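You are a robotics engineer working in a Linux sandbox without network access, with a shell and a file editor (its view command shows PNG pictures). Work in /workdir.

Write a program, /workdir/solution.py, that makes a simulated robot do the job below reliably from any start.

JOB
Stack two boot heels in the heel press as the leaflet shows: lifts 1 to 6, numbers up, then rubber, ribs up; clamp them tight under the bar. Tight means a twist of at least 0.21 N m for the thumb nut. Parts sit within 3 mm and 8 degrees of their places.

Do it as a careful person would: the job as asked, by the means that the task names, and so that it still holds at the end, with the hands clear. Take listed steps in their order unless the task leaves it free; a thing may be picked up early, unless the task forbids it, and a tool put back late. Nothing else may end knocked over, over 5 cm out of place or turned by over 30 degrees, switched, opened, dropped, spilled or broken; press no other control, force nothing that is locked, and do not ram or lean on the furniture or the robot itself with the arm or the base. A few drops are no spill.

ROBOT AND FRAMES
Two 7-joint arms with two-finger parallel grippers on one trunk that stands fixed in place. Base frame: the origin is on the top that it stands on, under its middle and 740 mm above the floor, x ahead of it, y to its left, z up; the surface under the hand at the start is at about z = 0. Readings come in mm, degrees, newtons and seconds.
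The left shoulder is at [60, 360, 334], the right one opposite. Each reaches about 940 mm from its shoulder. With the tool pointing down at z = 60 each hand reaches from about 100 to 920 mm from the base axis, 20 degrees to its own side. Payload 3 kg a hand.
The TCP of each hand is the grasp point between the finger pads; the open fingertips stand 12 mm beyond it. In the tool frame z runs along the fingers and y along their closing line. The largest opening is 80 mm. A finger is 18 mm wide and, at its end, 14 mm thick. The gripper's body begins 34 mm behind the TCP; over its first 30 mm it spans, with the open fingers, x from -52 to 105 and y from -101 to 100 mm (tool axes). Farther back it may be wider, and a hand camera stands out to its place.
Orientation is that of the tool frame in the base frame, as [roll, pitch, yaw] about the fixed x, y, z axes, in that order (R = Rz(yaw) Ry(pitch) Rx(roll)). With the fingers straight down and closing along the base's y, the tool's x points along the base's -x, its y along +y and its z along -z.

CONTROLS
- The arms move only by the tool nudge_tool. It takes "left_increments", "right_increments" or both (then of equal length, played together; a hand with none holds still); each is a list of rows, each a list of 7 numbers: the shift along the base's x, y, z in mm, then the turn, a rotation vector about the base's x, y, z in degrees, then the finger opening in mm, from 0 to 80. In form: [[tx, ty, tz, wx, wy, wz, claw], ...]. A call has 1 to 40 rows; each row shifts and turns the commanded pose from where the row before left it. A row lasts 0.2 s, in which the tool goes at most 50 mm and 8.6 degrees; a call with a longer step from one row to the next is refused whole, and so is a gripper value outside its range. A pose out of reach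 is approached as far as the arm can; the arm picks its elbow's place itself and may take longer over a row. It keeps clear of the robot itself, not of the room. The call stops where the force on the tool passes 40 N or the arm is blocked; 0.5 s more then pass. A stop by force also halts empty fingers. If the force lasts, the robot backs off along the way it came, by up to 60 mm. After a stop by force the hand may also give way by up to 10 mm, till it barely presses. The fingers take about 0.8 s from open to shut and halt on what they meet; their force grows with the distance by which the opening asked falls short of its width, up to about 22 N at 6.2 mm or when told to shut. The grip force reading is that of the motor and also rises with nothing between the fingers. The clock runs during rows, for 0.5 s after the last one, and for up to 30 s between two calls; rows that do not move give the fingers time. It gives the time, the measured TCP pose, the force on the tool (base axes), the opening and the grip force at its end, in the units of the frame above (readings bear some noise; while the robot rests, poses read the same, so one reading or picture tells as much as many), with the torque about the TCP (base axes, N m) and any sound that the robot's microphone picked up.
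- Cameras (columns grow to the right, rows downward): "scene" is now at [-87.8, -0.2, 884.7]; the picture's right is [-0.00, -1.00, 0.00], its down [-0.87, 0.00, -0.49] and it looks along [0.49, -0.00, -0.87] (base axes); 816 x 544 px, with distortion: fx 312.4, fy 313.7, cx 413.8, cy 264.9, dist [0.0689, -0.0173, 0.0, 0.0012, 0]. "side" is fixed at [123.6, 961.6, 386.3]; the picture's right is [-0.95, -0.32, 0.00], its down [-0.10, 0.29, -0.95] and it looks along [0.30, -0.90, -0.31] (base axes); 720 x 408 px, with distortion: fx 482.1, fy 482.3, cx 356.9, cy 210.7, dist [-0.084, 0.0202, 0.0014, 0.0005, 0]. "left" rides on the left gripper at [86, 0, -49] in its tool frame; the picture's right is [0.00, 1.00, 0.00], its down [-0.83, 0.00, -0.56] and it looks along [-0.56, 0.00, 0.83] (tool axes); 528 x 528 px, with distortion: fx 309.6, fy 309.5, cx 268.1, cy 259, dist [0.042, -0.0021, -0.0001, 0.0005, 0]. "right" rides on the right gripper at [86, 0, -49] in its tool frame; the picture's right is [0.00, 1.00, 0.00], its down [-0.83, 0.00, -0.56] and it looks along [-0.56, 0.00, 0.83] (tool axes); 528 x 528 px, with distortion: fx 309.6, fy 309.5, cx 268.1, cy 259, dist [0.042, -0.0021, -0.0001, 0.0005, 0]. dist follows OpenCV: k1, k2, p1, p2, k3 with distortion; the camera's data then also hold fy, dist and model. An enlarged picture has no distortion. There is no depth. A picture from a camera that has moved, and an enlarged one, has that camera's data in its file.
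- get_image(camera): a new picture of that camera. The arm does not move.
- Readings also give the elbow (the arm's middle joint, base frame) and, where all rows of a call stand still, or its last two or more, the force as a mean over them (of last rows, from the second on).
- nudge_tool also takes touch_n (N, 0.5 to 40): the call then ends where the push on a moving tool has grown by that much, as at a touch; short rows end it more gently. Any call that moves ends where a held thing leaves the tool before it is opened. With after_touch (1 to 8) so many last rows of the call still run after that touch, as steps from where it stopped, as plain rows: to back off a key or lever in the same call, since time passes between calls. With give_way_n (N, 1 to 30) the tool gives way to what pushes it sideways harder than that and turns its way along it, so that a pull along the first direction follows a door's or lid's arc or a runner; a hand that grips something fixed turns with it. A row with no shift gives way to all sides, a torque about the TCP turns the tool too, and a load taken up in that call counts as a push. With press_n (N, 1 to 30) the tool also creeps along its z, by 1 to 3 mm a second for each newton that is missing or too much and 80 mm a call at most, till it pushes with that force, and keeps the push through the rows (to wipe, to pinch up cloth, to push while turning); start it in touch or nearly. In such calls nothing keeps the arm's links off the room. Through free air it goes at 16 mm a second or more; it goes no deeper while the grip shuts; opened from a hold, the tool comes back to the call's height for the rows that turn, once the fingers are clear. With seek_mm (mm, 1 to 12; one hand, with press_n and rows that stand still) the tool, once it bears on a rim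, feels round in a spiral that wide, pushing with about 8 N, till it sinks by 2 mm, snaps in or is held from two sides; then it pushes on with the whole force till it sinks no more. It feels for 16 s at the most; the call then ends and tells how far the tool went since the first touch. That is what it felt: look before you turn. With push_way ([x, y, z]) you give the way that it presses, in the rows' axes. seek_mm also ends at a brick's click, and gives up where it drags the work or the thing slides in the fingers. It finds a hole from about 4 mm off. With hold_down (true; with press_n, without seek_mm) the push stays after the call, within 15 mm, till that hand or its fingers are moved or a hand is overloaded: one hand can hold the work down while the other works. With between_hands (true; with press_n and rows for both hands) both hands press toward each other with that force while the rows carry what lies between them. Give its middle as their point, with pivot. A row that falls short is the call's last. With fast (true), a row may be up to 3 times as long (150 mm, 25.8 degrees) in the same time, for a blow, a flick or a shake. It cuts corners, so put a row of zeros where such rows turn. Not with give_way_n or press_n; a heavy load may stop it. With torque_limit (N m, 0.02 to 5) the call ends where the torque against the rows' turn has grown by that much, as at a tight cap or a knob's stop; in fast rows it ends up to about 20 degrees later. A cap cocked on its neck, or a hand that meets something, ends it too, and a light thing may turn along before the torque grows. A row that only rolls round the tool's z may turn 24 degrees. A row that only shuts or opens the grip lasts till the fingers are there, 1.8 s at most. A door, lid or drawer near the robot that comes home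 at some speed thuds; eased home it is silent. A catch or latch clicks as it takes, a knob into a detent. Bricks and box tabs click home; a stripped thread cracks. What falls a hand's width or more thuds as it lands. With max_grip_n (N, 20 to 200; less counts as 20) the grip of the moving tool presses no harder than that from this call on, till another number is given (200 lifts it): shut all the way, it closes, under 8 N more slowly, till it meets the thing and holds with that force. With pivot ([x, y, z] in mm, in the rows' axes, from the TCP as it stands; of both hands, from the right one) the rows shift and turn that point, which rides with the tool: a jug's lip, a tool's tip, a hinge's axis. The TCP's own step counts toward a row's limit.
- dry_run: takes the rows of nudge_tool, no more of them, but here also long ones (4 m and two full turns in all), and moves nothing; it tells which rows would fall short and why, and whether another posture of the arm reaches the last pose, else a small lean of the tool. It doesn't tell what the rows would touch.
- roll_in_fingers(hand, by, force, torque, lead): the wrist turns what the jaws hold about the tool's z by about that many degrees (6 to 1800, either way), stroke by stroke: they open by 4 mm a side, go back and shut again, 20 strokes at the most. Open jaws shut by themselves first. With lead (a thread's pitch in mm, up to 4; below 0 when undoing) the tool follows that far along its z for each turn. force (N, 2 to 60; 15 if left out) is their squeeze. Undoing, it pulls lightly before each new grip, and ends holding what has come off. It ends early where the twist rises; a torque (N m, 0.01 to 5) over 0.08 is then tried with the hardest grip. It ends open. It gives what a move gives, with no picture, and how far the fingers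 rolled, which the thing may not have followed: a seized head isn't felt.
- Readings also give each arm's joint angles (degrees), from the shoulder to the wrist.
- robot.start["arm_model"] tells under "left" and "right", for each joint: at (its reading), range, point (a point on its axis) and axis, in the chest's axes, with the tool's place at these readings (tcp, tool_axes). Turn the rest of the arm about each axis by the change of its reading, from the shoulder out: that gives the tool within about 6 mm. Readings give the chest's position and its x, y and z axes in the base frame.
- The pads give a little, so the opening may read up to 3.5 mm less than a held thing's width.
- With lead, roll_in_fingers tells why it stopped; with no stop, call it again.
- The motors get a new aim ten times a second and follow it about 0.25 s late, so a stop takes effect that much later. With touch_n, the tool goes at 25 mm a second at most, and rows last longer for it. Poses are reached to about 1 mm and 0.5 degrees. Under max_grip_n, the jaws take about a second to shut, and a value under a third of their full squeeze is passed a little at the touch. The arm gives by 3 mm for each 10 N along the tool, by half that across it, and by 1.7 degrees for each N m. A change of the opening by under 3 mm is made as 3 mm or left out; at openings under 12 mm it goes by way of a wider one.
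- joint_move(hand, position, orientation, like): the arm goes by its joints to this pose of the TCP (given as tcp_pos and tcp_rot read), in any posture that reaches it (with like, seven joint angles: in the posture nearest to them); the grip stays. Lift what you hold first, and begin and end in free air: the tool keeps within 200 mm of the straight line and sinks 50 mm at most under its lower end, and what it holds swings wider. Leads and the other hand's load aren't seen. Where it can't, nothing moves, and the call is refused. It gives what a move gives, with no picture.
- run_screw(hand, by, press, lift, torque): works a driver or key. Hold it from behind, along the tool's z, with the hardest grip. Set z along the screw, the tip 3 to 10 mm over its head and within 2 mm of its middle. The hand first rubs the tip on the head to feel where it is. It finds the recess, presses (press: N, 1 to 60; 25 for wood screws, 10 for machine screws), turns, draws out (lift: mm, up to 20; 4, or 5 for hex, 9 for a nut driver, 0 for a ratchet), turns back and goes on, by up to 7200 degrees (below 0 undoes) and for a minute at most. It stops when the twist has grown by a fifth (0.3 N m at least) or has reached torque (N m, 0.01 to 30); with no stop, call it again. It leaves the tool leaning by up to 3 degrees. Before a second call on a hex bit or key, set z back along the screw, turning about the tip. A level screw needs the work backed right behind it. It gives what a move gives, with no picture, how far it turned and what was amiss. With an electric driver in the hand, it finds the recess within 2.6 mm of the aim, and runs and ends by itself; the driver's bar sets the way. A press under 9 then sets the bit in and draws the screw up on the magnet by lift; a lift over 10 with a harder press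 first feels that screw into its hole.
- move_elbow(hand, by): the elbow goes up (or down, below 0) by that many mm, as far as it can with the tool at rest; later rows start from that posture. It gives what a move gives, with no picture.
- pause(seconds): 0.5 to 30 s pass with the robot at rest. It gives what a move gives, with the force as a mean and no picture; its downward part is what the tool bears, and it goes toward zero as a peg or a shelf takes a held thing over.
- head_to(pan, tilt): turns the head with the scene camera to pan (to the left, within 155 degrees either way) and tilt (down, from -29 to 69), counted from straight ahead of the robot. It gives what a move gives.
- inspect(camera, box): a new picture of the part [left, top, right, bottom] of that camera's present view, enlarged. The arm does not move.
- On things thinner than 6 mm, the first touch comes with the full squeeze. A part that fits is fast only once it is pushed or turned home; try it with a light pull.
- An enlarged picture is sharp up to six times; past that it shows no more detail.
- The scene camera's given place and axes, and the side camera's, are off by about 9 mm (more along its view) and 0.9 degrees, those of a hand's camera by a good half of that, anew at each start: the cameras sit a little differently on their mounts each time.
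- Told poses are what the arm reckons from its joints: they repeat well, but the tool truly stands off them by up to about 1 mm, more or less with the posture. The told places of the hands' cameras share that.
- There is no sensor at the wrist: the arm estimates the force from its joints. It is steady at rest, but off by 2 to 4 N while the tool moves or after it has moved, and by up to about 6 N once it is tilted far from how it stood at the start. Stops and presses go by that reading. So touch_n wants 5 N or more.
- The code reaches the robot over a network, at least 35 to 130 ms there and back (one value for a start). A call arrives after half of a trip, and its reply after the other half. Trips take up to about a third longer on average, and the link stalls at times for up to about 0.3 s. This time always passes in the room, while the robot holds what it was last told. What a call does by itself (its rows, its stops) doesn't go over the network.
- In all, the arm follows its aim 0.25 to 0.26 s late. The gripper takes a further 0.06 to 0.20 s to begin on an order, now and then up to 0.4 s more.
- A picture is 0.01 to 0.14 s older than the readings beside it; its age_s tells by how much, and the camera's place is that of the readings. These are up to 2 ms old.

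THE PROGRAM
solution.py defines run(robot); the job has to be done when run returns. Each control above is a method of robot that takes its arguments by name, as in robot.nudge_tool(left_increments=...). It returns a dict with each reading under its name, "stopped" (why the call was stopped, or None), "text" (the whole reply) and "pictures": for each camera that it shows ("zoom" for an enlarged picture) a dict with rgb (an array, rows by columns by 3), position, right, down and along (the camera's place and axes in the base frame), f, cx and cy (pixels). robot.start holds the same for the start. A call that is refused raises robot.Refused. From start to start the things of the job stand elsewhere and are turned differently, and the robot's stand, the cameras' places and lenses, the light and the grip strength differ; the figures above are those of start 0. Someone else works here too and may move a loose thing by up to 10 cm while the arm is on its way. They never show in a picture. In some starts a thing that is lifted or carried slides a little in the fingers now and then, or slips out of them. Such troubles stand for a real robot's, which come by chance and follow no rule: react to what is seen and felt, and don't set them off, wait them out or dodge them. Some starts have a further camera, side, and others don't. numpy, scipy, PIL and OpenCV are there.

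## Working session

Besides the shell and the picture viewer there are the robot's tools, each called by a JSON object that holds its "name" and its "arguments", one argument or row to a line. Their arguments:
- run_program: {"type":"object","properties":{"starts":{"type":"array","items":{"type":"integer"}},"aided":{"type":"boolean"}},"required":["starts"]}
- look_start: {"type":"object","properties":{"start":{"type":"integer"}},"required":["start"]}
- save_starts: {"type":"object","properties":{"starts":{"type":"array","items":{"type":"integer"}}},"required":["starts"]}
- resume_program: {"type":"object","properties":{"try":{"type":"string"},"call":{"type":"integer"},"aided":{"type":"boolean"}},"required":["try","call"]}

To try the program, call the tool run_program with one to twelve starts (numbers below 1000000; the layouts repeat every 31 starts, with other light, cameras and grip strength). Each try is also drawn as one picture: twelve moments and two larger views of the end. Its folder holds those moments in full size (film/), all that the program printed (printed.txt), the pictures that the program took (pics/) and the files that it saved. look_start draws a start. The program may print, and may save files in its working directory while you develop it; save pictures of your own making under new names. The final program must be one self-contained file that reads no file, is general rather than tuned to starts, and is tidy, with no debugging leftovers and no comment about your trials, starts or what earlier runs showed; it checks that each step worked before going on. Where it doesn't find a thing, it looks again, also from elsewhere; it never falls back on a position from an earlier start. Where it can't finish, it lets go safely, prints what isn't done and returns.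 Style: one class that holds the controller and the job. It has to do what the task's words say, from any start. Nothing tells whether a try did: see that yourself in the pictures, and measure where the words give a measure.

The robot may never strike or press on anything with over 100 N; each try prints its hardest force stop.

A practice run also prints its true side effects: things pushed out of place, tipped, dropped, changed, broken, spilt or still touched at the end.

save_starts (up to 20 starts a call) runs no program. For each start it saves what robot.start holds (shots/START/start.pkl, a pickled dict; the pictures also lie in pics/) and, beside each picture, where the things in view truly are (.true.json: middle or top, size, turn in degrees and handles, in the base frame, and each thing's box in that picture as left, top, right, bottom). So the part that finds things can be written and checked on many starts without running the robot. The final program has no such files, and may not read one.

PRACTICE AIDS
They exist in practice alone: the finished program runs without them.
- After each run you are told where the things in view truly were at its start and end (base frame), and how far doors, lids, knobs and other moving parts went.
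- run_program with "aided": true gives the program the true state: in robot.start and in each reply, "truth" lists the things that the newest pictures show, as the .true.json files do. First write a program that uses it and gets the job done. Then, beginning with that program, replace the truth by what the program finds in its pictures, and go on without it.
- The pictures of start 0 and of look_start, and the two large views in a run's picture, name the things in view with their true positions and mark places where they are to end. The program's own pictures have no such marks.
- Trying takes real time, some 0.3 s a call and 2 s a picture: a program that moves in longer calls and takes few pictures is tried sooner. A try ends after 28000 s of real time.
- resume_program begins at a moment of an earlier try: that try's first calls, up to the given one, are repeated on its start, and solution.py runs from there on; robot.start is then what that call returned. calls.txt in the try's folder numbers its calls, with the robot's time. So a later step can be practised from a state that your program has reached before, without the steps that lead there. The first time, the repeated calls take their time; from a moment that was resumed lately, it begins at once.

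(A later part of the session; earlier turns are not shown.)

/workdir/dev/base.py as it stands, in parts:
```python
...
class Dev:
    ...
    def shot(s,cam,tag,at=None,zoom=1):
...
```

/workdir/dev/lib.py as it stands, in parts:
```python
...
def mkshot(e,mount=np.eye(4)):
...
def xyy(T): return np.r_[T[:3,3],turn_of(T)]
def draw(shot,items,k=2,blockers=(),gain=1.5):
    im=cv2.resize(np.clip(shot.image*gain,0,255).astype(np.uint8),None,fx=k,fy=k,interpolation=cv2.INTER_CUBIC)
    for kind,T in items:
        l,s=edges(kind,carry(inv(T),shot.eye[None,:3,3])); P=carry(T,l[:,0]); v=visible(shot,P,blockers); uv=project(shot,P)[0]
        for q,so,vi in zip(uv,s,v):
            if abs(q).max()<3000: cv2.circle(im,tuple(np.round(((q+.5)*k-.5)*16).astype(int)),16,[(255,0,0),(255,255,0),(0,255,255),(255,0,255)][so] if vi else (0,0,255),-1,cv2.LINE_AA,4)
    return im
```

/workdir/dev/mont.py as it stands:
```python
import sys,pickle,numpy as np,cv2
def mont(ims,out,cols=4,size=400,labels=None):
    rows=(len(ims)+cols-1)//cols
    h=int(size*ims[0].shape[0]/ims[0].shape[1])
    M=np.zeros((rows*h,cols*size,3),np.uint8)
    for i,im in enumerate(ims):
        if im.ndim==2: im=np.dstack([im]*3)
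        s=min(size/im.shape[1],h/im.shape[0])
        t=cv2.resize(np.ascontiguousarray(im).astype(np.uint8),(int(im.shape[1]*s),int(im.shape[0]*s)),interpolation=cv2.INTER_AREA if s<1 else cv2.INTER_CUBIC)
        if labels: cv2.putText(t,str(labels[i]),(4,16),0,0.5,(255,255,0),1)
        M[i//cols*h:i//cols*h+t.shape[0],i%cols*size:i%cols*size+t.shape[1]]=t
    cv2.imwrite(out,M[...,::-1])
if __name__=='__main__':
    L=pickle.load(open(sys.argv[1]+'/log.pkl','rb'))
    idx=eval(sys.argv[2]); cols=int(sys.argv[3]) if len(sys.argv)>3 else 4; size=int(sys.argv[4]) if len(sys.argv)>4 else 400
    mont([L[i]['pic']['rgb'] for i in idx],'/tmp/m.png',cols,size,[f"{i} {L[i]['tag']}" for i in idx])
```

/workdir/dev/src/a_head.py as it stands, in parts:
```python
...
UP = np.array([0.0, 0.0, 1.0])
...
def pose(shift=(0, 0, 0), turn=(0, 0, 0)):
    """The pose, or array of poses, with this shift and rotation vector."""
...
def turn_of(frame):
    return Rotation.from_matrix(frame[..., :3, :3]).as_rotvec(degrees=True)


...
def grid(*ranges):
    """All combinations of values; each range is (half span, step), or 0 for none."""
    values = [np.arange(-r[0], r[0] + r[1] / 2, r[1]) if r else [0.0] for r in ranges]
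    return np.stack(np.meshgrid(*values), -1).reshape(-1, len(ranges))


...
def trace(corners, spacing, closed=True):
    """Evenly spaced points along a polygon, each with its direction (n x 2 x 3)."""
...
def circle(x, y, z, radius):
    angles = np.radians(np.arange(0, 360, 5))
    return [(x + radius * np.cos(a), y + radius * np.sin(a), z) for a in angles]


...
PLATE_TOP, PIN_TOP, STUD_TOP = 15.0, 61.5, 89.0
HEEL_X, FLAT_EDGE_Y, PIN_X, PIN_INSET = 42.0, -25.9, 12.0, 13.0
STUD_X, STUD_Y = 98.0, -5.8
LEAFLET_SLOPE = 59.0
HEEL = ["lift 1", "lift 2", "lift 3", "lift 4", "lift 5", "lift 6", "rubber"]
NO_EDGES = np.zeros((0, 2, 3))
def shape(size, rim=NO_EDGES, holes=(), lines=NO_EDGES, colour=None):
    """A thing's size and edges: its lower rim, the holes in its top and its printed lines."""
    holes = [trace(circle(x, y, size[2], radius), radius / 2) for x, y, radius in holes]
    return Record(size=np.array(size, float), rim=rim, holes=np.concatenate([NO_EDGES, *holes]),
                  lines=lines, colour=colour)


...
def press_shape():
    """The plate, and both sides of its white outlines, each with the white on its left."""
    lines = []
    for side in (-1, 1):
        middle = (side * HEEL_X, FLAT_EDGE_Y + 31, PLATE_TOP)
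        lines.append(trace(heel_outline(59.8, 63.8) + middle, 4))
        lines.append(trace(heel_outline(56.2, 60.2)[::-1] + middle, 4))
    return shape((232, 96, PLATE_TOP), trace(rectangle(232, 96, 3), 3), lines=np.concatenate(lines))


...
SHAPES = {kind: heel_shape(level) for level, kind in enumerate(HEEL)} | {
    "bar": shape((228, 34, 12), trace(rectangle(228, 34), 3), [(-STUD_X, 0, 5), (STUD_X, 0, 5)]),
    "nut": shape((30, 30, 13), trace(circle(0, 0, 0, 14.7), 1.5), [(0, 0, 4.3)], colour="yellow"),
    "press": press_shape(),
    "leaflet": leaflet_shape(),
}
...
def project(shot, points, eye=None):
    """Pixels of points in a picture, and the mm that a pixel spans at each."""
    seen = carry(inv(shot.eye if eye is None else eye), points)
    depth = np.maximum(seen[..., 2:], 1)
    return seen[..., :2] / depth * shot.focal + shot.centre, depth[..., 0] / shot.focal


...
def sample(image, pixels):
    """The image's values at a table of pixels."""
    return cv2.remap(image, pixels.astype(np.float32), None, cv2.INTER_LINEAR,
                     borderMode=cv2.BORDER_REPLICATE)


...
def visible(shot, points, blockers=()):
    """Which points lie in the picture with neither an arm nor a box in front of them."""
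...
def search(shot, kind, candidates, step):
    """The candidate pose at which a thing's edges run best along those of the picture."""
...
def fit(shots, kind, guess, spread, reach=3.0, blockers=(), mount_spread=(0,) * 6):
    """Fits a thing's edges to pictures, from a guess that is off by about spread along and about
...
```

View /tmp/m.png

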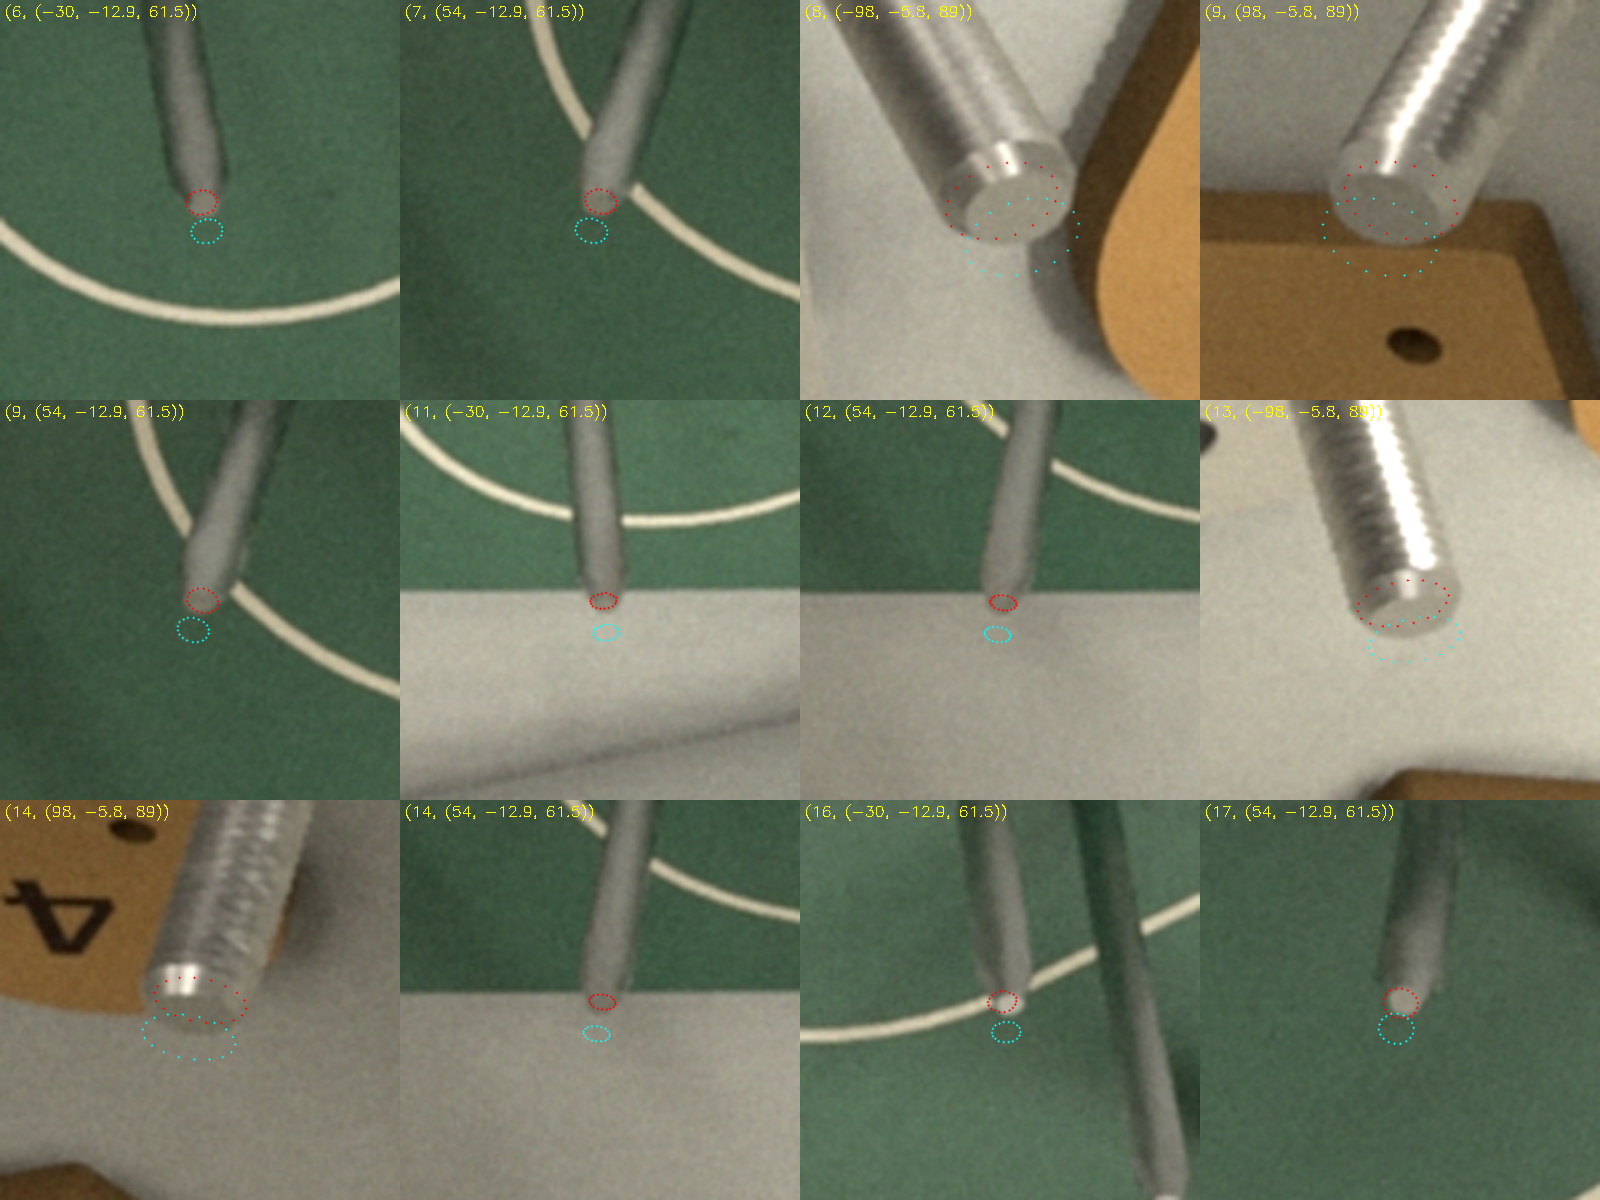

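```bash
cd /workdir/dev; sed -i 's/PLATE_TOP, PIN_TOP, STUD_TOP = .*/PLATE_TOP, PIN_TOP, STUD_TOP = 14.0, 61.0, 89.0/; s/42.0, -25.9, 12.0/42.0, -26.0, 12.0/; s/98.0, -5.8/98.0, -6.0/; s/rectangle(232, 96, 3)/rectangle(231.7, 95.7, 2)/' src/a_head.py; cat > t.py <<'E'
from lib import *
L=pickle.load(open('../runs/004_start0/log.pkl','rb'))
idx=[i for i,e in enumerate(L[:36]) if e['pic']['f']<700]
P=pose((231.2,96.7,0),(0,0,-97.7)); M=pose((.2,3.95,-6),(.14,.39,0))
r=fit([mkshot(L[i],M) for i in idx],'press',P,(5,5,0,0,0,2),3,mount_spread=(5,5,5,.5,.5,.5)); print(xyy(r.frame),xyy(M@r.mount),r.match,r.seen)
M=M@r.mount; P=r.frame
full=SHAPES['press']
import copy
for i in idx:
    s=mkshot(L[i],M); o=[]
    for mode in('all','rim','lines'):
        m=copy.copy(full)
        if mode=='rim': m.lines=NO_EDGES
        if mode=='lines': m.rim=NO_EDGES
        SHAPES['press']=m
        q=fit([s],'press',P,(2,2,1,0,0,1)); o.append(np.r_[xyy(inv(P)@q.frame)[[0,1,2,5]],q.match])
    SHAPES['press']=full
    print(i,*o)
ims=[]
def loc(e,kind,x,y,yaw,span=10):
    s=mkshot(e,M); t=time.time()
    G=grid((span,2),(span,2),(24,6) if kind!='nut' else 0)
    if kind=='bar': G=grid((span,2),(span,2),(4,1))
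    T,sc=search(s,kind,pose(np.c_[G[:,0]+x,G[:,1]+y,0*G[:,0]],np.outer(G[:,2]+yaw,UP)),2)
    q=fit([s],kind,T,(3,3,0,0,0,5 if kind!='nut' else 0)); q6=fit([s],kind,T,(3,3,3,8,8,5 if kind!='nut' else 0))
    print(e['tag'],kind,round(sc,2),xyy(q.frame)[[0,1,5]],np.array([q.match,q.holes,q.seen]),'6dof',xyy(inv(q.frame)@q6.frame),round(time.time()-t,2))
    return draw(s,[(kind,q6.frame)])
for i,a in[(36,('bar',356,109,-78)),(37,('bar',356,109,-78)),(39,('nut',437.7,118.5,0)),(39,('rubber',444,185,-88)),(43,('lift 5',461,-7,-114)),(44,('lift 5',461,-7,-114)),(47,('lift 1',426,-219,-65)),(48,('lift 1',426,-219,-65)),(53,('lift 3',238,-172,-104)),(55,('lift 2',197,-75,-110))]:
    ims.append(loc(L[i],*a))
L=pickle.load(open('../runs/007_start0/log.pkl','rb'))
ims.append(loc(L[0],'nut',437.7,118.5,0)); ims.append(loc(L[0],'rubber',444,185,-88))
mont(ims,'/tmp/m.png',4,480)
E
python3 t.py
```

```text
[231.97  97.19  -0.     0.     0.   -97.63] [ 0.35  3.41 -4.65  0.09  0.42 -0.06] 0.8656497506600176 0.9956191588785047
0 [-0.05  1.01  0.05 -0.    0.96] [-0.09  1.08  0.01 -0.04  0.96] [-0.03  0.94  0.26  0.03  0.98]
5 [ 0.09 -0.13  0.06 -0.    0.95] [ 0.06 -0.09 -0.22  0.    0.95] [ 0.09 -0.21  0.58 -0.02  0.97]
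10 [ 0.11 -0.81  0.46  0.19  0.89] [ 0.03 -0.83  0.19  0.21  0.9 ] [ 0.14 -0.75  0.82 -0.01  0.95]
15 [ 0.16 -0.22  0.06 -0.06  0.97] [ 0.23 -0.13 -0.24 -0.07  0.98] [ 0.33 -0.45  0.64 -0.05  0.97]
20 [-0.13 -0.3  -0.69  0.19  0.82] [-0.33 -0.68 -1.22  0.16  0.73] [0.52 0.06 0.42 0.02 0.91]
25 [-0.62  0.21  0.46 -0.01  0.96] [-0.59  0.18  0.4  -0.01  0.96] [-0.63  0.26  0.51 -0.02  0.97]
26 [ 0.08 -0.15 -0.09 -0.05  0.94] [-0.1  -0.12 -0.36 -0.06  0.93] [ 0.13 -0.15  0.2  -0.    0.97]
31 [ 0.05  0.11 -0.1  -0.04  0.97] [-0.19  0.14 -0.28 -0.05  0.98] [ 0.17  0.09 -0.02 -0.04  0.97]
bar bar 0.84 [355.39 108.54 -77.65] [0.65 0.96 1.  ] 6dof [-0.15  0.11  0.01  0.56 -0.23 -0.1 ] 0.08
bar bar 0.24 [355.73 108.77 -77.69] [0.98 1.   0.24] 6dof [-0.82  0.43 -0.55 -0.24 -1.23 -0.37] 0.07
nut nut 0.88 [436.76 118.96  -0.  ] [0.82 1.   1.  ] 6dof [ 0.11 -0.21  0.02 -0.87 -0.4   0.  ] 0.05
nut rubber 0.46 [442.95 184.76 -87.24] [0.93 0.92 0.59] 6dof [-0.34  0.91 -1.58  0.34  2.04  0.13] 0.07
lift5 lift 5 0.86 [ 460.33   -6.69 -113.46] [0.99 1.   1.  ] 6dof [-0.06  0.14 -0.21  0.15  0.11  0.  ] 0.08
lift5 lift 5 0.91 [ 460.25   -6.68 -113.44] [0.99 1.   1.  ] 6dof [-0.08  0.02 -0.11  0.19  0.17 -0.08] 0.08
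lift1 lift 1 0.88 [ 425.59 -219.11  -64.51] [0.99 1.   1.  ] 6dof [-0.02 -0.05  0.21  0.09 -0.24  0.02] 0.08
lift1 lift 1 0.88 [ 424.88 -218.95  -64.53] [0.99 1.   1.  ] 6dof [ 0.12 -0.16  0.42  0.21 -0.03 -0.02] 0.07
lift3 lift 3 0.95 [ 238.31 -172.49 -104.33] [0.99 1.   1.  ] 6dof [-0.02  0.06 -0.16  0.19  0.16 -0.06] 0.08
lift2 lift 2 0.87 [ 196.78  -75.37 -109.87] [0.99 1.   1.  ] 6dof [ 0.01 -0.04  0.21  0.16  0.2   0.01] 0.1
nut nut 0.82 [436.89 118.94  -0.  ] [0.79 1.   1.  ] 6dof [  1.72   0.     0.57  -0.29 -22.88   0.  ] 0.08
nut rubber 0.89 [442.62 185.1  -88.08] [0.96 1.   1.  ] 6dof [ 0.08 -0.32  0.32 -0.37  1.38  0.48] 0.07
```

View /tmp/m.png

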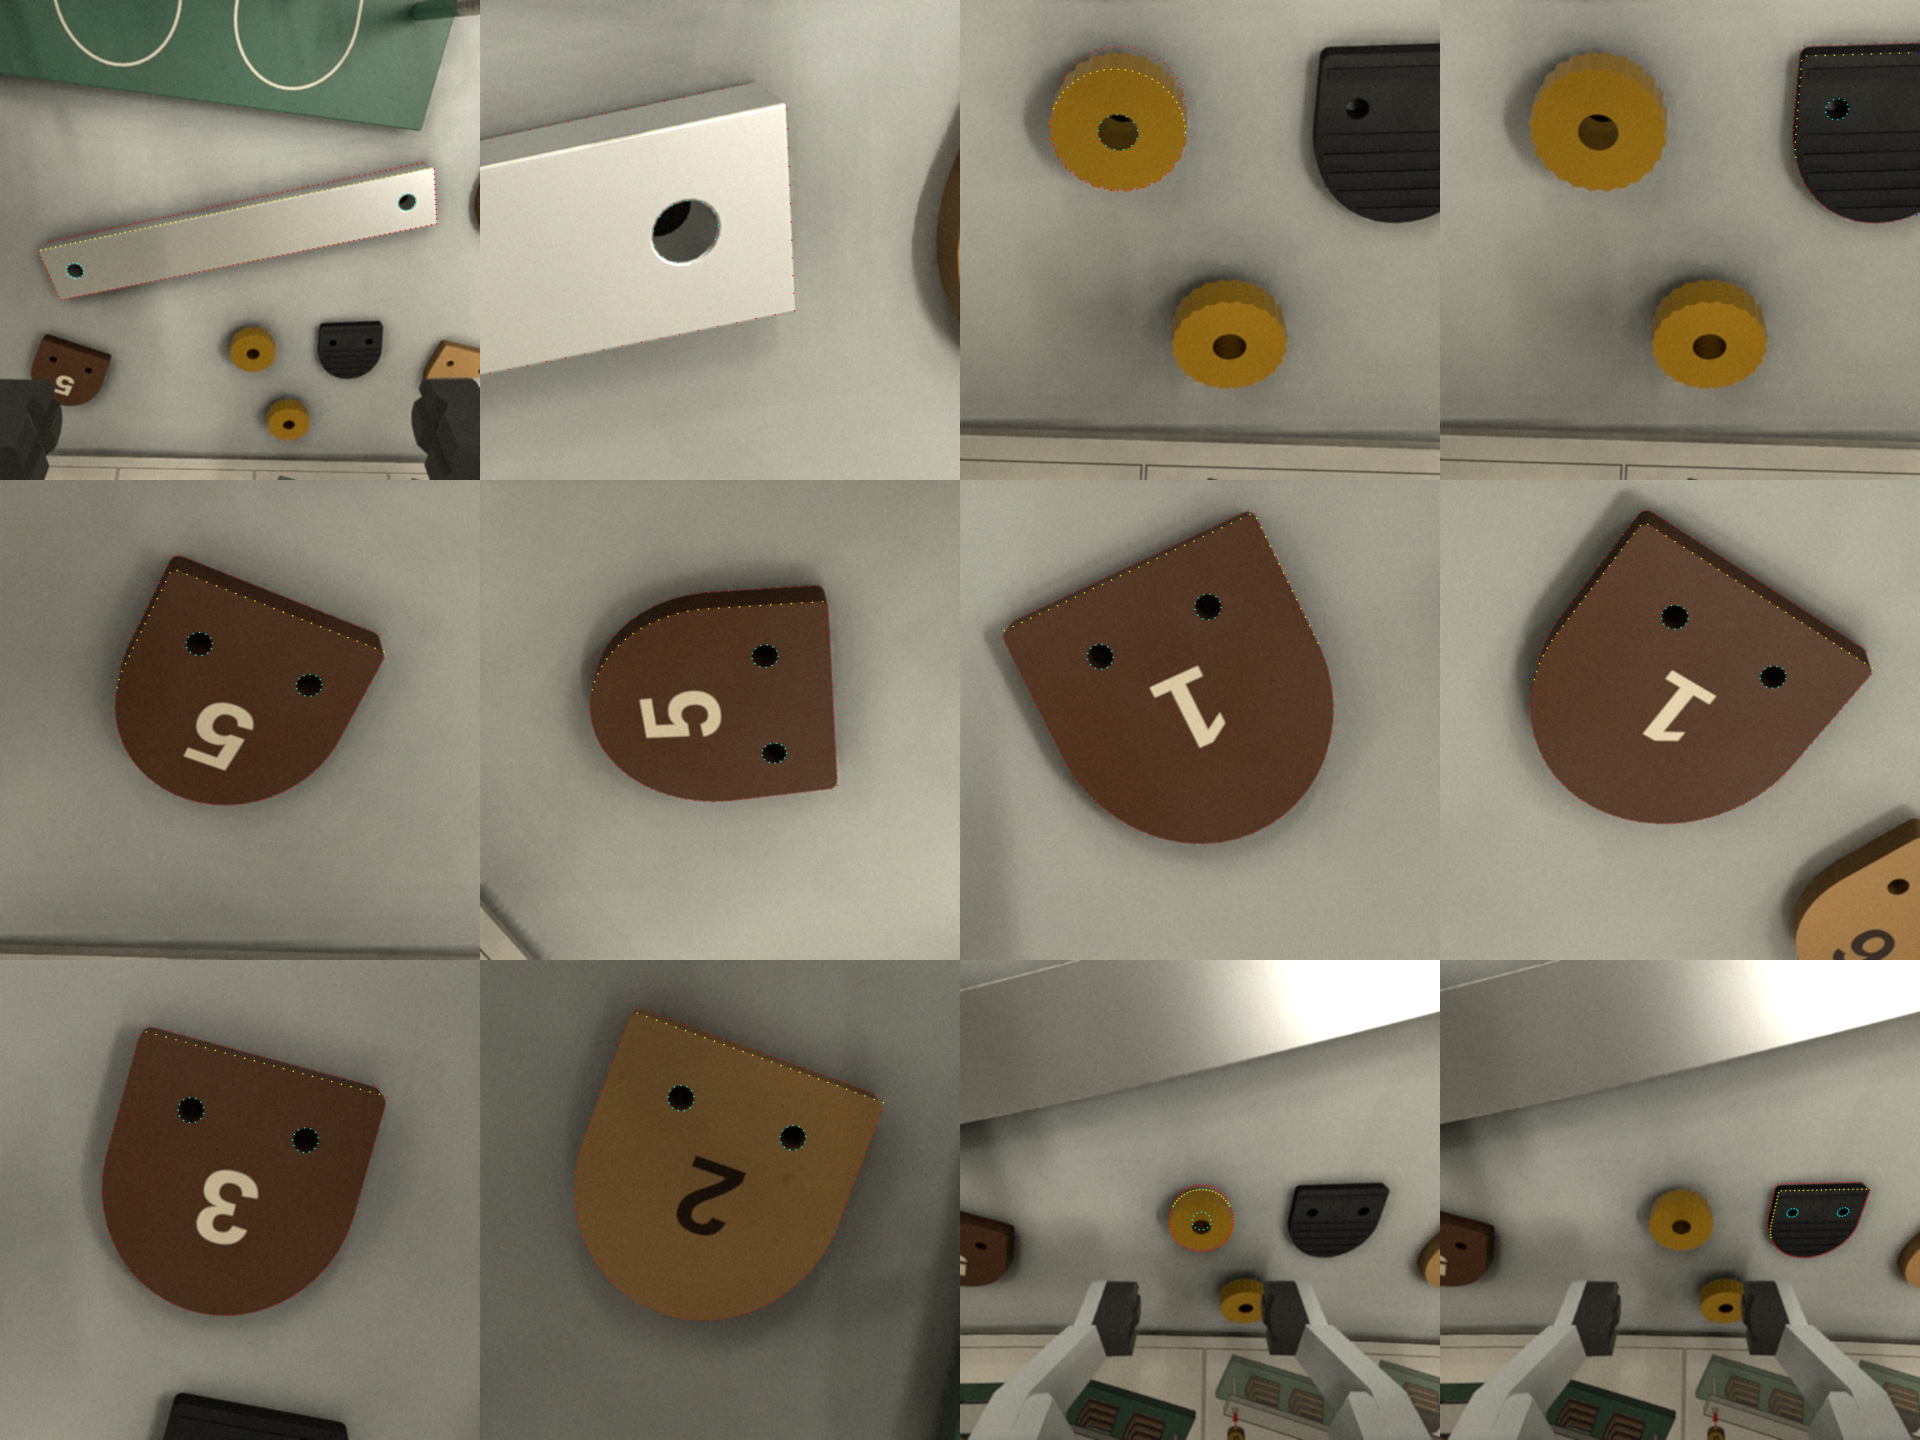

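```bash
cd /workdir/dev; cat > t.py <<'E'
from lib import *
M=pose((.35,3.41,-4.65),(.09,.42,-.06))
L=pickle.load(open('../runs/007_start0/log.pkl','rb')); L4=pickle.load(open('../runs/004_start0/log.pkl','rb'))
T=pose((437,118.9,0))
shots=[mkshot(e,M) for e in (L[0],L[1],L4[39],L4[41],L4[42])]
for top in(12,13,14,15):
  for bot in(0,1,2,3,4):
    SHAPES['nut']=shape((30,30,top),trace(circle(0,0,bot,14.7),1.5),[(0,0,4.3)])
    q=fit(shots[:4],'nut',T,(3,3,0,0,0,0)); print(top,bot,xyy(q.frame)[:3],round(q.match,2),round(q.holes,2),end=' | ')
  print()
SHAPES['nut']=shape((30,30,13.5),trace(circle(0,0,2,14.7),1.5),[(0,0,4.3)])
ims=[draw(s,[('nut',fit([s],'nut',T,(3,3,2,0,0,0)).frame)]) for s in shots[1:3]]
ims+=[np.clip(L[i]['pic']['rgb']*1.5,0,255) for i in(5,6)]
mont(ims,'/tmp/m.png',2,800)
E
python3 t.py
```

```text
12 0 [437.53 118.94   0.  ] 0.64 0.62 | 12 1 [437.63 118.97   0.  ] 0.62 0.65 | 12 2 [437.6  119.03   0.  ] 0.65 0.65 | 12 3 [437.44 119.09   0.  ] 0.69 0.62 | 12 4 [437.17 119.07   0.  ] 0.7 0.6 | 
13 0 [436.85 119.08   0.  ] 0.7 0.83 | 13 1 [436.84 119.08   0.  ] 0.67 0.83 | 13 2 [436.9  119.07   0.  ] 0.65 0.83 | 13 3 [436.97 119.1    0.  ] 0.77 0.85 | 13 4 [436.8  119.11   0.  ] 0.86 0.83 | 
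14 0 [436.14 119.07   0.  ] 0.81 1.0 | 14 1 [436.11 119.04   0.  ] 0.8 1.0 | 14 2 [436.09 119.04   0.  ] 0.79 1.0 | 14 3 [436.12 119.04   0.  ] 0.73 1.0 | 14 4 [436.26 119.07  -0.  ] 0.92 1.0 | 
15 0 [435.19 118.92  -0.  ] 0.71 0.9 | 15 1 [435.22 118.92  -0.  ] 0.71 0.9 | 15 2 [435.17 118.89  -0.  ] 0.73 0.88 | 15 3 [435.16 118.91  -0.  ] 0.68 0.88 | 15 4 [435.16 118.92  -0.  ] 0.66 0.88 | 
```

View /tmp/m.png

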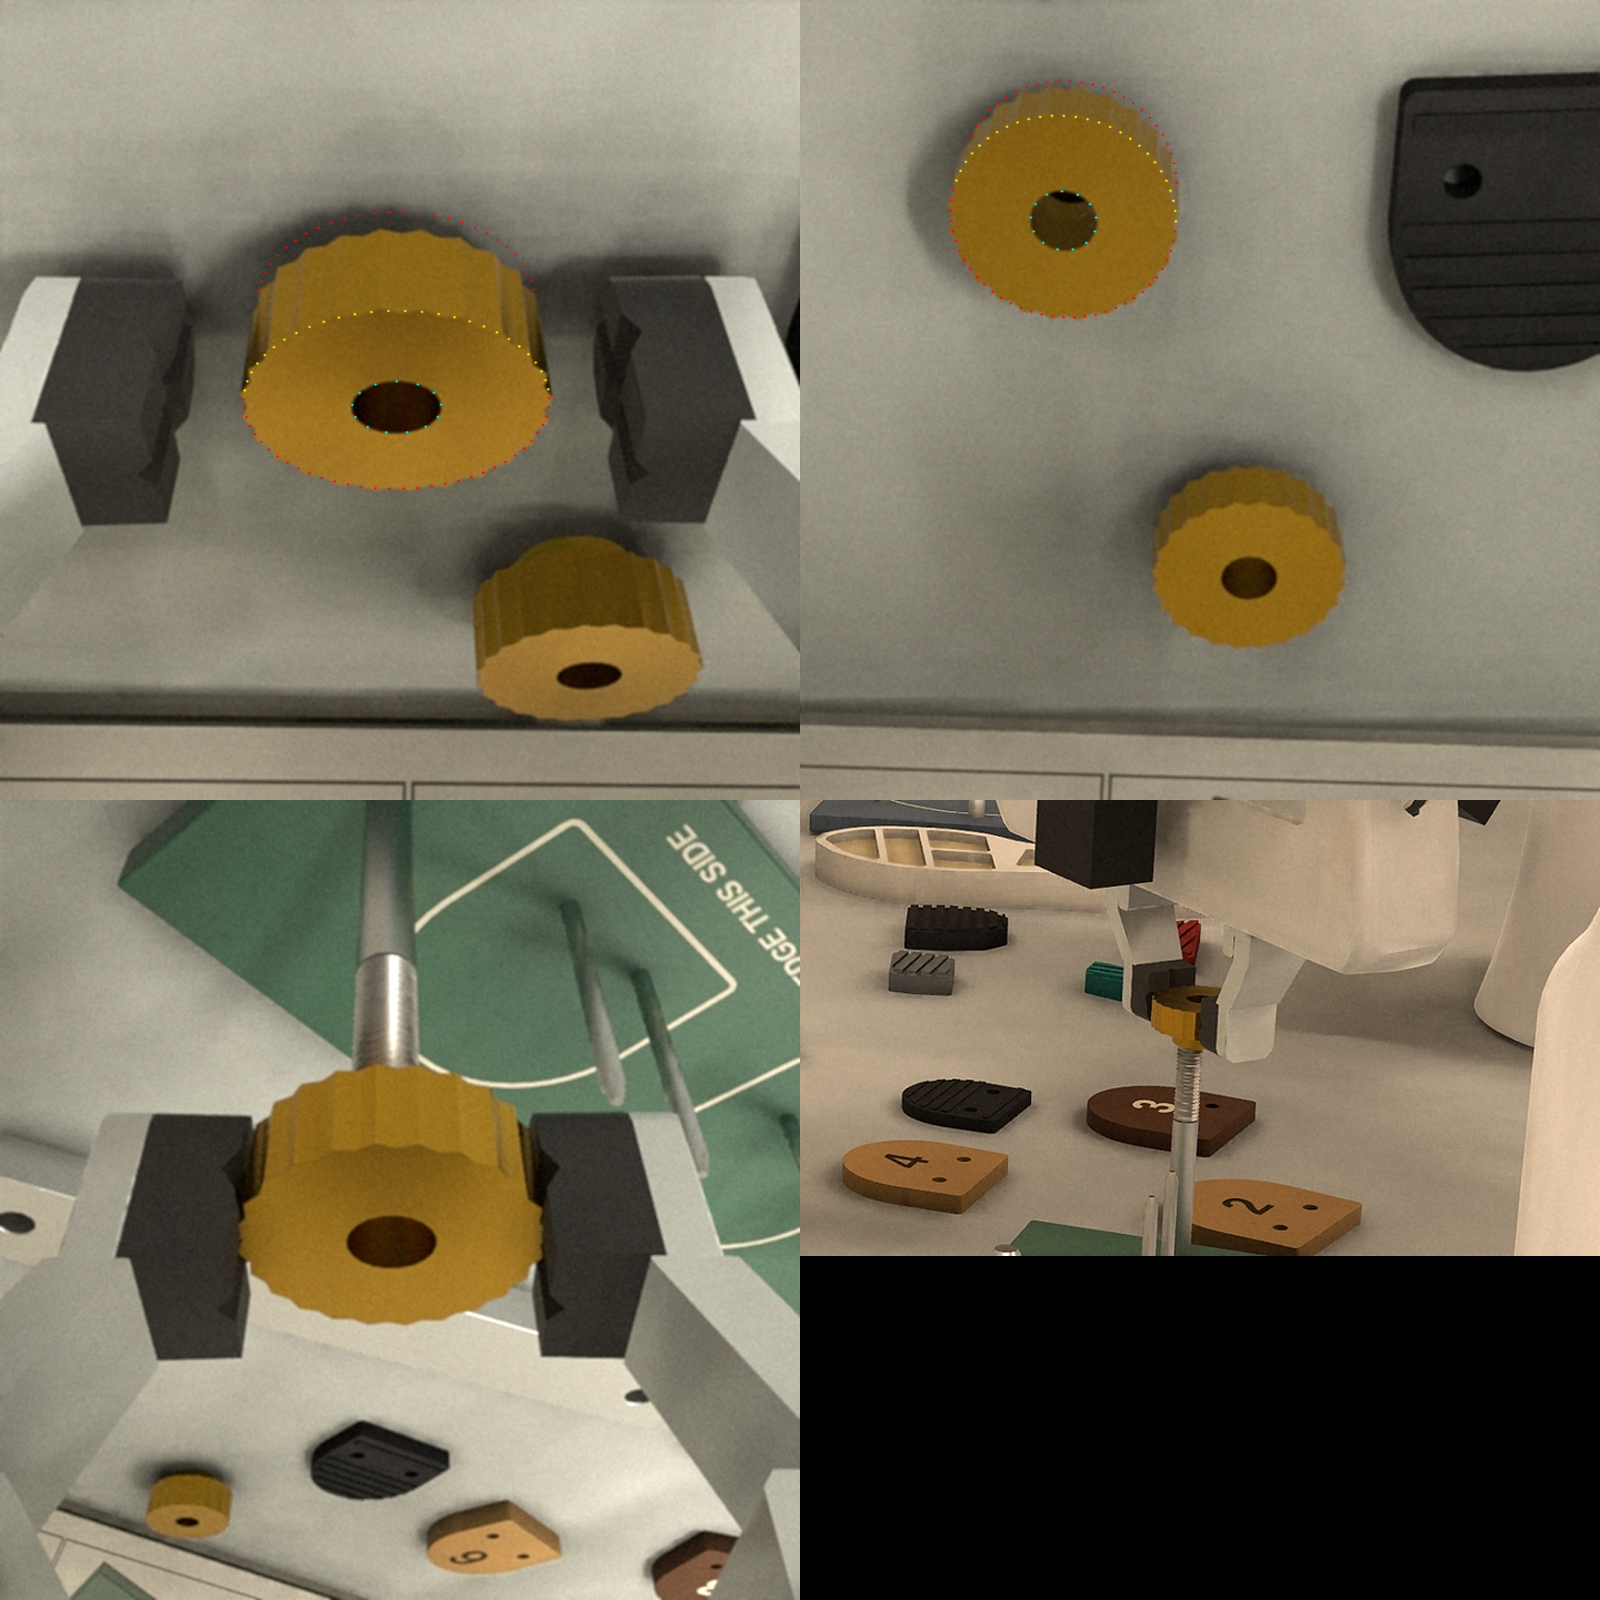

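```bash
cd /workdir/dev; sed -i 's/shape((30, 30, 13), trace(circle(0, 0, 0, 14.7)/shape((30, 30, 14), trace(circle(0, 0, 4, 14.6)/' src/a_head.py; cat >> src/a_head.py <<'E'


def placings(centre, yaw, span, step, turn_span=0, turn_step=1):
    """Level poses round a place and a heading."""
    offsets = grid((span, step), (span, step), 0, (turn_span, turn_step))
    return pose(offsets[:, :3] + centre, np.outer(offsets[:, 3] + yaw, UP))


def coloured_spots(shot, centre, span, blockers):
    """Middles of the patches on the table that are clearly redder or darker than it is."""
    side = np.arange(-span, span + 1, 2.0)
    points = np.dstack([*np.meshgrid(side + centre[0], side + centre[1]), np.full([len(side)] * 2, 8)])
    pixels = project(shot, points)[0]
    inside = ((pixels > 0) & (pixels < shot.image.shape[1::-1])).all(2)
    if not inside.any():
        return []
    tones = np.log(sample(cv2.GaussianBlur(shot.image, None, 1.5), pixels) + 5)
    lit = inside & (tones.mean(2) >= np.median(tones.mean(2)[inside]))
    tones -= np.median(tones[lit], 0)
    patches = inside & ((tones[..., 0] - tones[..., 2] > 0.25) | (tones.max(2) < -0.8))
    patches = cv2.morphologyEx(patches.astype(np.uint8), cv2.MORPH_CLOSE, np.ones((4, 4)))
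    depth = cv2.GaussianBlur(cv2.distanceTransform(patches, cv2.DIST_L2, 5) * 2, None, 1.5)
    peaks = points[(depth == cv2.dilate(depth, np.ones((21, 21)))) & (depth > 9) & (depth < 36)]
    return peaks[visible(shot, peaks, blockers)] * (1, 1, 0)


def colour_of(shot, centre, radius):
    """Lightness, redness and yellowness of a round patch against the table about it."""
    rings = np.array([circle(*centre, radius * share) for share in (0.6, 0.8, 1)]
                     + [circle(*centre, distance) for distance in (38, 44, 50)])
    tones = np.log(sample(shot.image, project(shot, rings)[0]) + 5).reshape(2, -1, 3)
    lit = tones[1][tones[1].mean(1) >= np.median(tones[1].mean(1))]
    red, green, blue = np.median(tones[0], 0) - np.median(lit, 0)
    return np.array([green, red - green, green - blue])
E
cat > t.py <<'E'
from lib import *
def truth(s):
    d=json.load(open(glob.glob(f'../shots/{s}/pics/*scene*.true.json')[0])); out=[]
    for t in d['things']:
        n=t['name']; k={'heel press':'press','rubber top piece':'rubber','clamp bar':'bar','thumb nut':'nut'}.get(n)
        if n=='heel lift': k=HEEL[round((62-t['size'][1])/3)]
        if k: out.append((k,pose((*t['centre'][:2],0),(0,0,t['yaw']))))
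    return out
for s in [0,1,2,4,5,10,11,18,22,24,29,30]:
    L=pickle.load(open(f'../runs/008_start{s}/log.pkl','rb')); T=truth(s); P=T[0][1]
    t=time.time(); sh=mkshot(L[0])
    G=grid((90,8),(300,8),0,(40,5)); C=pose(G[:,:3]+(235,230,0),np.outer(G[:,3]-90,UP))
    F,sc=search(sh,'press',C,8); t1=time.time()-t
    sh=mkshot(L[2]); F2,sc2=search(sh,'press',placings(F[:3,3],turn_of(F)[2],14,2,8,1),2)
    q=fit([sh],'press',F2,(5,5,10,0,0,2))
    r=fit([sh],'press',P,(0,)*6) ; 
    M0=inv(sh.eye)@P@inv(q.frame)@sh.eye; sh=mkshot(L[2],M0)
    r=fit([sh],'press',P,(0,)*6,mount_spread=(9,9,9,.9,.9,.9)); M=M0@r.mount
    print(s,'press',round(sc,2),round(sc2,2),xyy(inv(P)@F)[[0,1,5]],xyy(inv(P)@q.frame)[[0,1,2,5]],round(q.match,2),round(q.seen,2),round(r.match,2),xyy(M),round(t1,1))
    t=time.time(); sh=mkshot(L[1],M); G=grid((110,6),(150,6),0,(12,2)); F,sc=search(sh,'leaflet',pose(G[:,:3]+(540,P[1,3],4),np.outer(G[:,3]-90,UP)),6)
    print('   leaflet',round(sc,2),xyy(F)[[0,1,5]]-(0,P[1,3],0),round(time.time()-t,1))
    t=time.time(); sh=mkshot(L[2],M); B,sc=search(sh,'bar',placings(P[:3,3]+(120,0,0),-90,60,3,30,1.5),3); q=fit([sh],'bar',B,(3,3,0,0,0,2))
    print('   bar',round(sc,2),xyy(inv([f for k,f in T if k=='bar'][0])@q.frame)[[0,1,5]],round(q.match,2),round(q.holes,2),round(q.seen,2),round(time.time()-t,1))
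    F=[]
    for i,(x,y) in enumerate(product((185,425),(-215,215))):
        sh=mkshot(L[3+i],M)
        for p in coloured_spots(sh,(x,y+P[1,3]),220,[]):
            k=min(T,key=lambda t:norm(t[1][:3,3]-p)); d=norm(k[1][:3,3]-p)
            F.append((k[0] if d<15 else '?',round(d,1),p,colour_of(sh,p+9*UP,12)))
    pickle.dump(F,open(f'/tmp/f{s}.pkl','wb'))
    pickle.dump(M,open(f'/tmp/M{s}.pkl','wb'))
A=[f for s in [0,1,2,4,5,10,11,18,22,24,29,30] for f in pickle.load(open(f'/tmp/f{s}.pkl','rb'))]
for k in HEEL+['nut']:
    c=np.array([f[3] for f in A if f[0]==k]); print(k,len(c),max(f[1] for f in A if f[0]==k),c.min(0),np.median(c,0),c.max(0))
print(np.array([f[3] for f in A if f[0]=='?'])[:60].tolist().__len__()); print(np.array([f[3] for f in A if f[0]=='?'])[:40].T)
E
python3 t.py
```

```text
0 press 0.63 0.83 [-7.94 -8.18 -2.  ] [-9.14 -2.48  2.02  0.32] 0.96 1.0 0.97 [-1.06 -2.21  0.53 -0.14  0.69  0.18] 0.6
   leaflet 0.42 [544.  24. -92.] 0.4
   bar 0.93 [ 0.65 -0.8  -0.11] 0.6 1.0 1.0 1.3
1 press 0.51 0.71 [ 21.87 -22.17  -3.  ] [ 13.77 -20.06  -4.76  -0.31] 0.94 0.89 0.96 [ -4.   -22.39   7.04   0.08  -0.04  -0.31] 0.6
   leaflet 0.53 [556. -24. -90.] 0.4
   bar 0.91 [-0.78 -0.56  0.63] 0.69 1.0 1.0 1.2
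2 press 0.7 0.78 [ 5.02 -3.97  3.  ] [ 1.36 -6.28 -3.32  0.93] 0.98 1.0 0.98 [-1.86 -7.25 -0.55 -0.05  0.19  0.87] 0.6
   leaflet 0.49 [550. -12. -88.] 0.4
   bar 0.91 [ 0.55 -0.18  0.03] 0.6 1.0 1.0 1.2
4 press 0.65 0.78 [-2.09 19.89  1.  ] [-2.7  27.29 -8.8   0.1 ] 0.98 1.0 0.97 [ -3.56   5.92 -20.02  -0.77  -0.46   0.29] 0.6
   leaflet 0.48 [544.   0. -88.] 0.4
   bar 0.93 [-0.58 -0.54 -0.06] 0.62 1.0 1.0 1.2
5 press 0.65 0.72 [-4.76 -3.78 -1.  ] [ 1.05 -7.66  6.84  0.05] 0.94 0.94 0.94 [ 9.48 -1.58  9.52  0.07 -0.3   0.09] 0.6
   leaflet 0.48 [ 550. -126.  -92.] 0.4
   bar 0.86 [-1.28 -0.49 -0.03] 0.59 1.0 1.0 1.1
10 press 0.36 0.39 [  1.12 -10.99  -4.  ] [ -6.24 -14.59  -7.75  -0.2 ] 0.9 0.37 0.9 [14.2  -4.59 -3.36  0.27  0.03 -0.28] 0.5
   leaflet 0.41 [544. -24. -92.] 0.4
   bar 0.9 [ 0.59 -0.49  0.08] 0.7 0.96 1.0 1.1
11 press 0.68 0.8 [ 9.91 -5.17 -1.  ] [ 11.83 -11.92   2.2   -0.44] 0.97 1.0 0.98 [-1.25 -9.84  8.67 -0.03 -0.77 -0.31] 0.6
   leaflet 0.53 [496. -24. -88.] 0.4
   bar 0.89 [-0.91 -0.64  0.6 ] 0.72 1.0 1.0 1.1
18 press 0.66 0.94 [ 8.46 10.46 -2.  ] [ 8.3  10.58  0.41  0.65] 0.97 1.0 0.97 [-11.56   9.11  -2.33   0.19   0.05   0.6 ] 0.5
   leaflet 0.5 [550.  24. -90.] 0.4
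   bar 0.84 [ 0.66  0.06 -0.41] 0.67 1.0 1.0 1.1
22 press 0.66 0.78 [-1.89 -6.03  1.  ] [ -3.4   -5.26 -12.26   0.3 ] 0.98 0.96 0.98 [12.53 -9.43 -9.92 -0.03 -0.31  0.41] 0.5
   leaflet 0.49 [526.   6. -90.] 0.4
   bar 0.85 [ 0.63 -0.15  0.33] 0.59 1.0 1.0 1.1
24 press 0.69 0.81 [-15.08  -1.21  -3.  ] [-18.28  -0.71   0.45  -0.65] 0.93 0.81 0.93 [17.28  4.83 -4.07 -0.2  -0.12 -0.58] 0.5
   leaflet 0.47 [532. -24. -90.] 0.4
   bar 0.78 [-0.73 -0.82 -0.22] 0.52 1.0 1.0 1.3
29 press 0.65 0.83 [10.94 -9.4  -2.  ] [10.66 -2.31 -9.75 -0.49] 0.97 1.0 0.97 [-6.88 -6.26 -7.44  0.04 -0.28 -0.42] 0.6
   leaflet 0.48 [526. -84. -90.] 0.4
   bar 0.9 [ 0.12 -0.75  0.22] 0.71 1.0 1.0 1.2
30 press 0.33 0.18 [138.11  51.77  15.  ] [139.19  49.97   2.92  20.69] 0.17 0.65 0.24 [-237.33 -164.85   90.66   -0.06    9.54   18.26] 0.6
   leaflet 0.25 [ 544.  -36. -102.] 0.4
   bar 0.49 [-65.28  23.87 -20.18] 0.6 0.15 0.77 1.2
lift 1 17 5.4 [-1.05  0.27  0.15] [-1.03  0.36  0.29] [-0.82  0.38  0.32]
lift 2 33 8.0 [-0.39  0.24  0.38] [-0.31  0.25  0.42] [-0.24  0.26  0.43]
lift 3 20 5.8 [-1.04  0.31  0.21] [-1.    0.35  0.27] [-0.89  0.38  0.3 ]
lift 4 28 13.0 [-0.32  0.22  0.37] [-0.29  0.25  0.41] [-0.26  0.26  0.43]
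lift 5 23 12.0 [-1.07  0.32  0.24] [-0.98  0.34  0.26] [-0.92  0.37  0.29]
lift 6 23 5.0 [-0.33  0.22  0.39] [-0.28  0.25  0.41] [-0.22  0.26  0.43]
rubber 31 12.2 [-1.54 -0.01 -0.03] [-1.43  0.01 -0.02] [-1.27  0.02 -0.01]
nut 2 5.4 [-0.41  0.27  1.09] [-0.4   0.27  1.1 ] [-0.4   0.28  1.11]
60
[[-0.51 -1.35 -0.61 -0.98 -0.96 -0.91 -0.92 -0.49 -0.5  -0.62 -0.38 -0.39 -0.39 -0.42 -1.29 -0.89 -0.48 -0.45 -0.46 -0.48 -0.84 -0.5  -0.89 -0.38 -0.42 -0.43 -0.95
  -1.12 -1.2  -0.94 -0.48 -0.48 -0.48 -0.5  -0.43 -0.42 -0.43 -1.36 -1.37 -0.46]
 [-0.76 -0.05 -0.71  0.34 -0.19 -0.3  -0.26  0.28  0.27 -0.27  0.27  0.28  0.26  0.12 -0.03  0.28  0.28  0.27  0.28  0.27 -0.02 -0.03  0.28  0.27  0.16  0.28  0.3
  -0.01 -0.04 -0.3   0.27  0.19  0.27 -0.69  0.26  0.28  0.28 -0.02 -0.03  0.26]
 [ 0.01 -0.11  0.01  0.27  0.12  0.15  0.14  1.16  1.17  0.12  1.07  1.08  1.07  0.94 -0.14  0.17  1.16  1.13  1.11  1.15 -0.1  -0.09  0.18  1.15  1.04  1.15  0.2
  -0.03 -0.12  0.14  1.12  0.92  1.12  0.02  1.11  1.12  1.11 -0.13 -0.13  0.96]]
```

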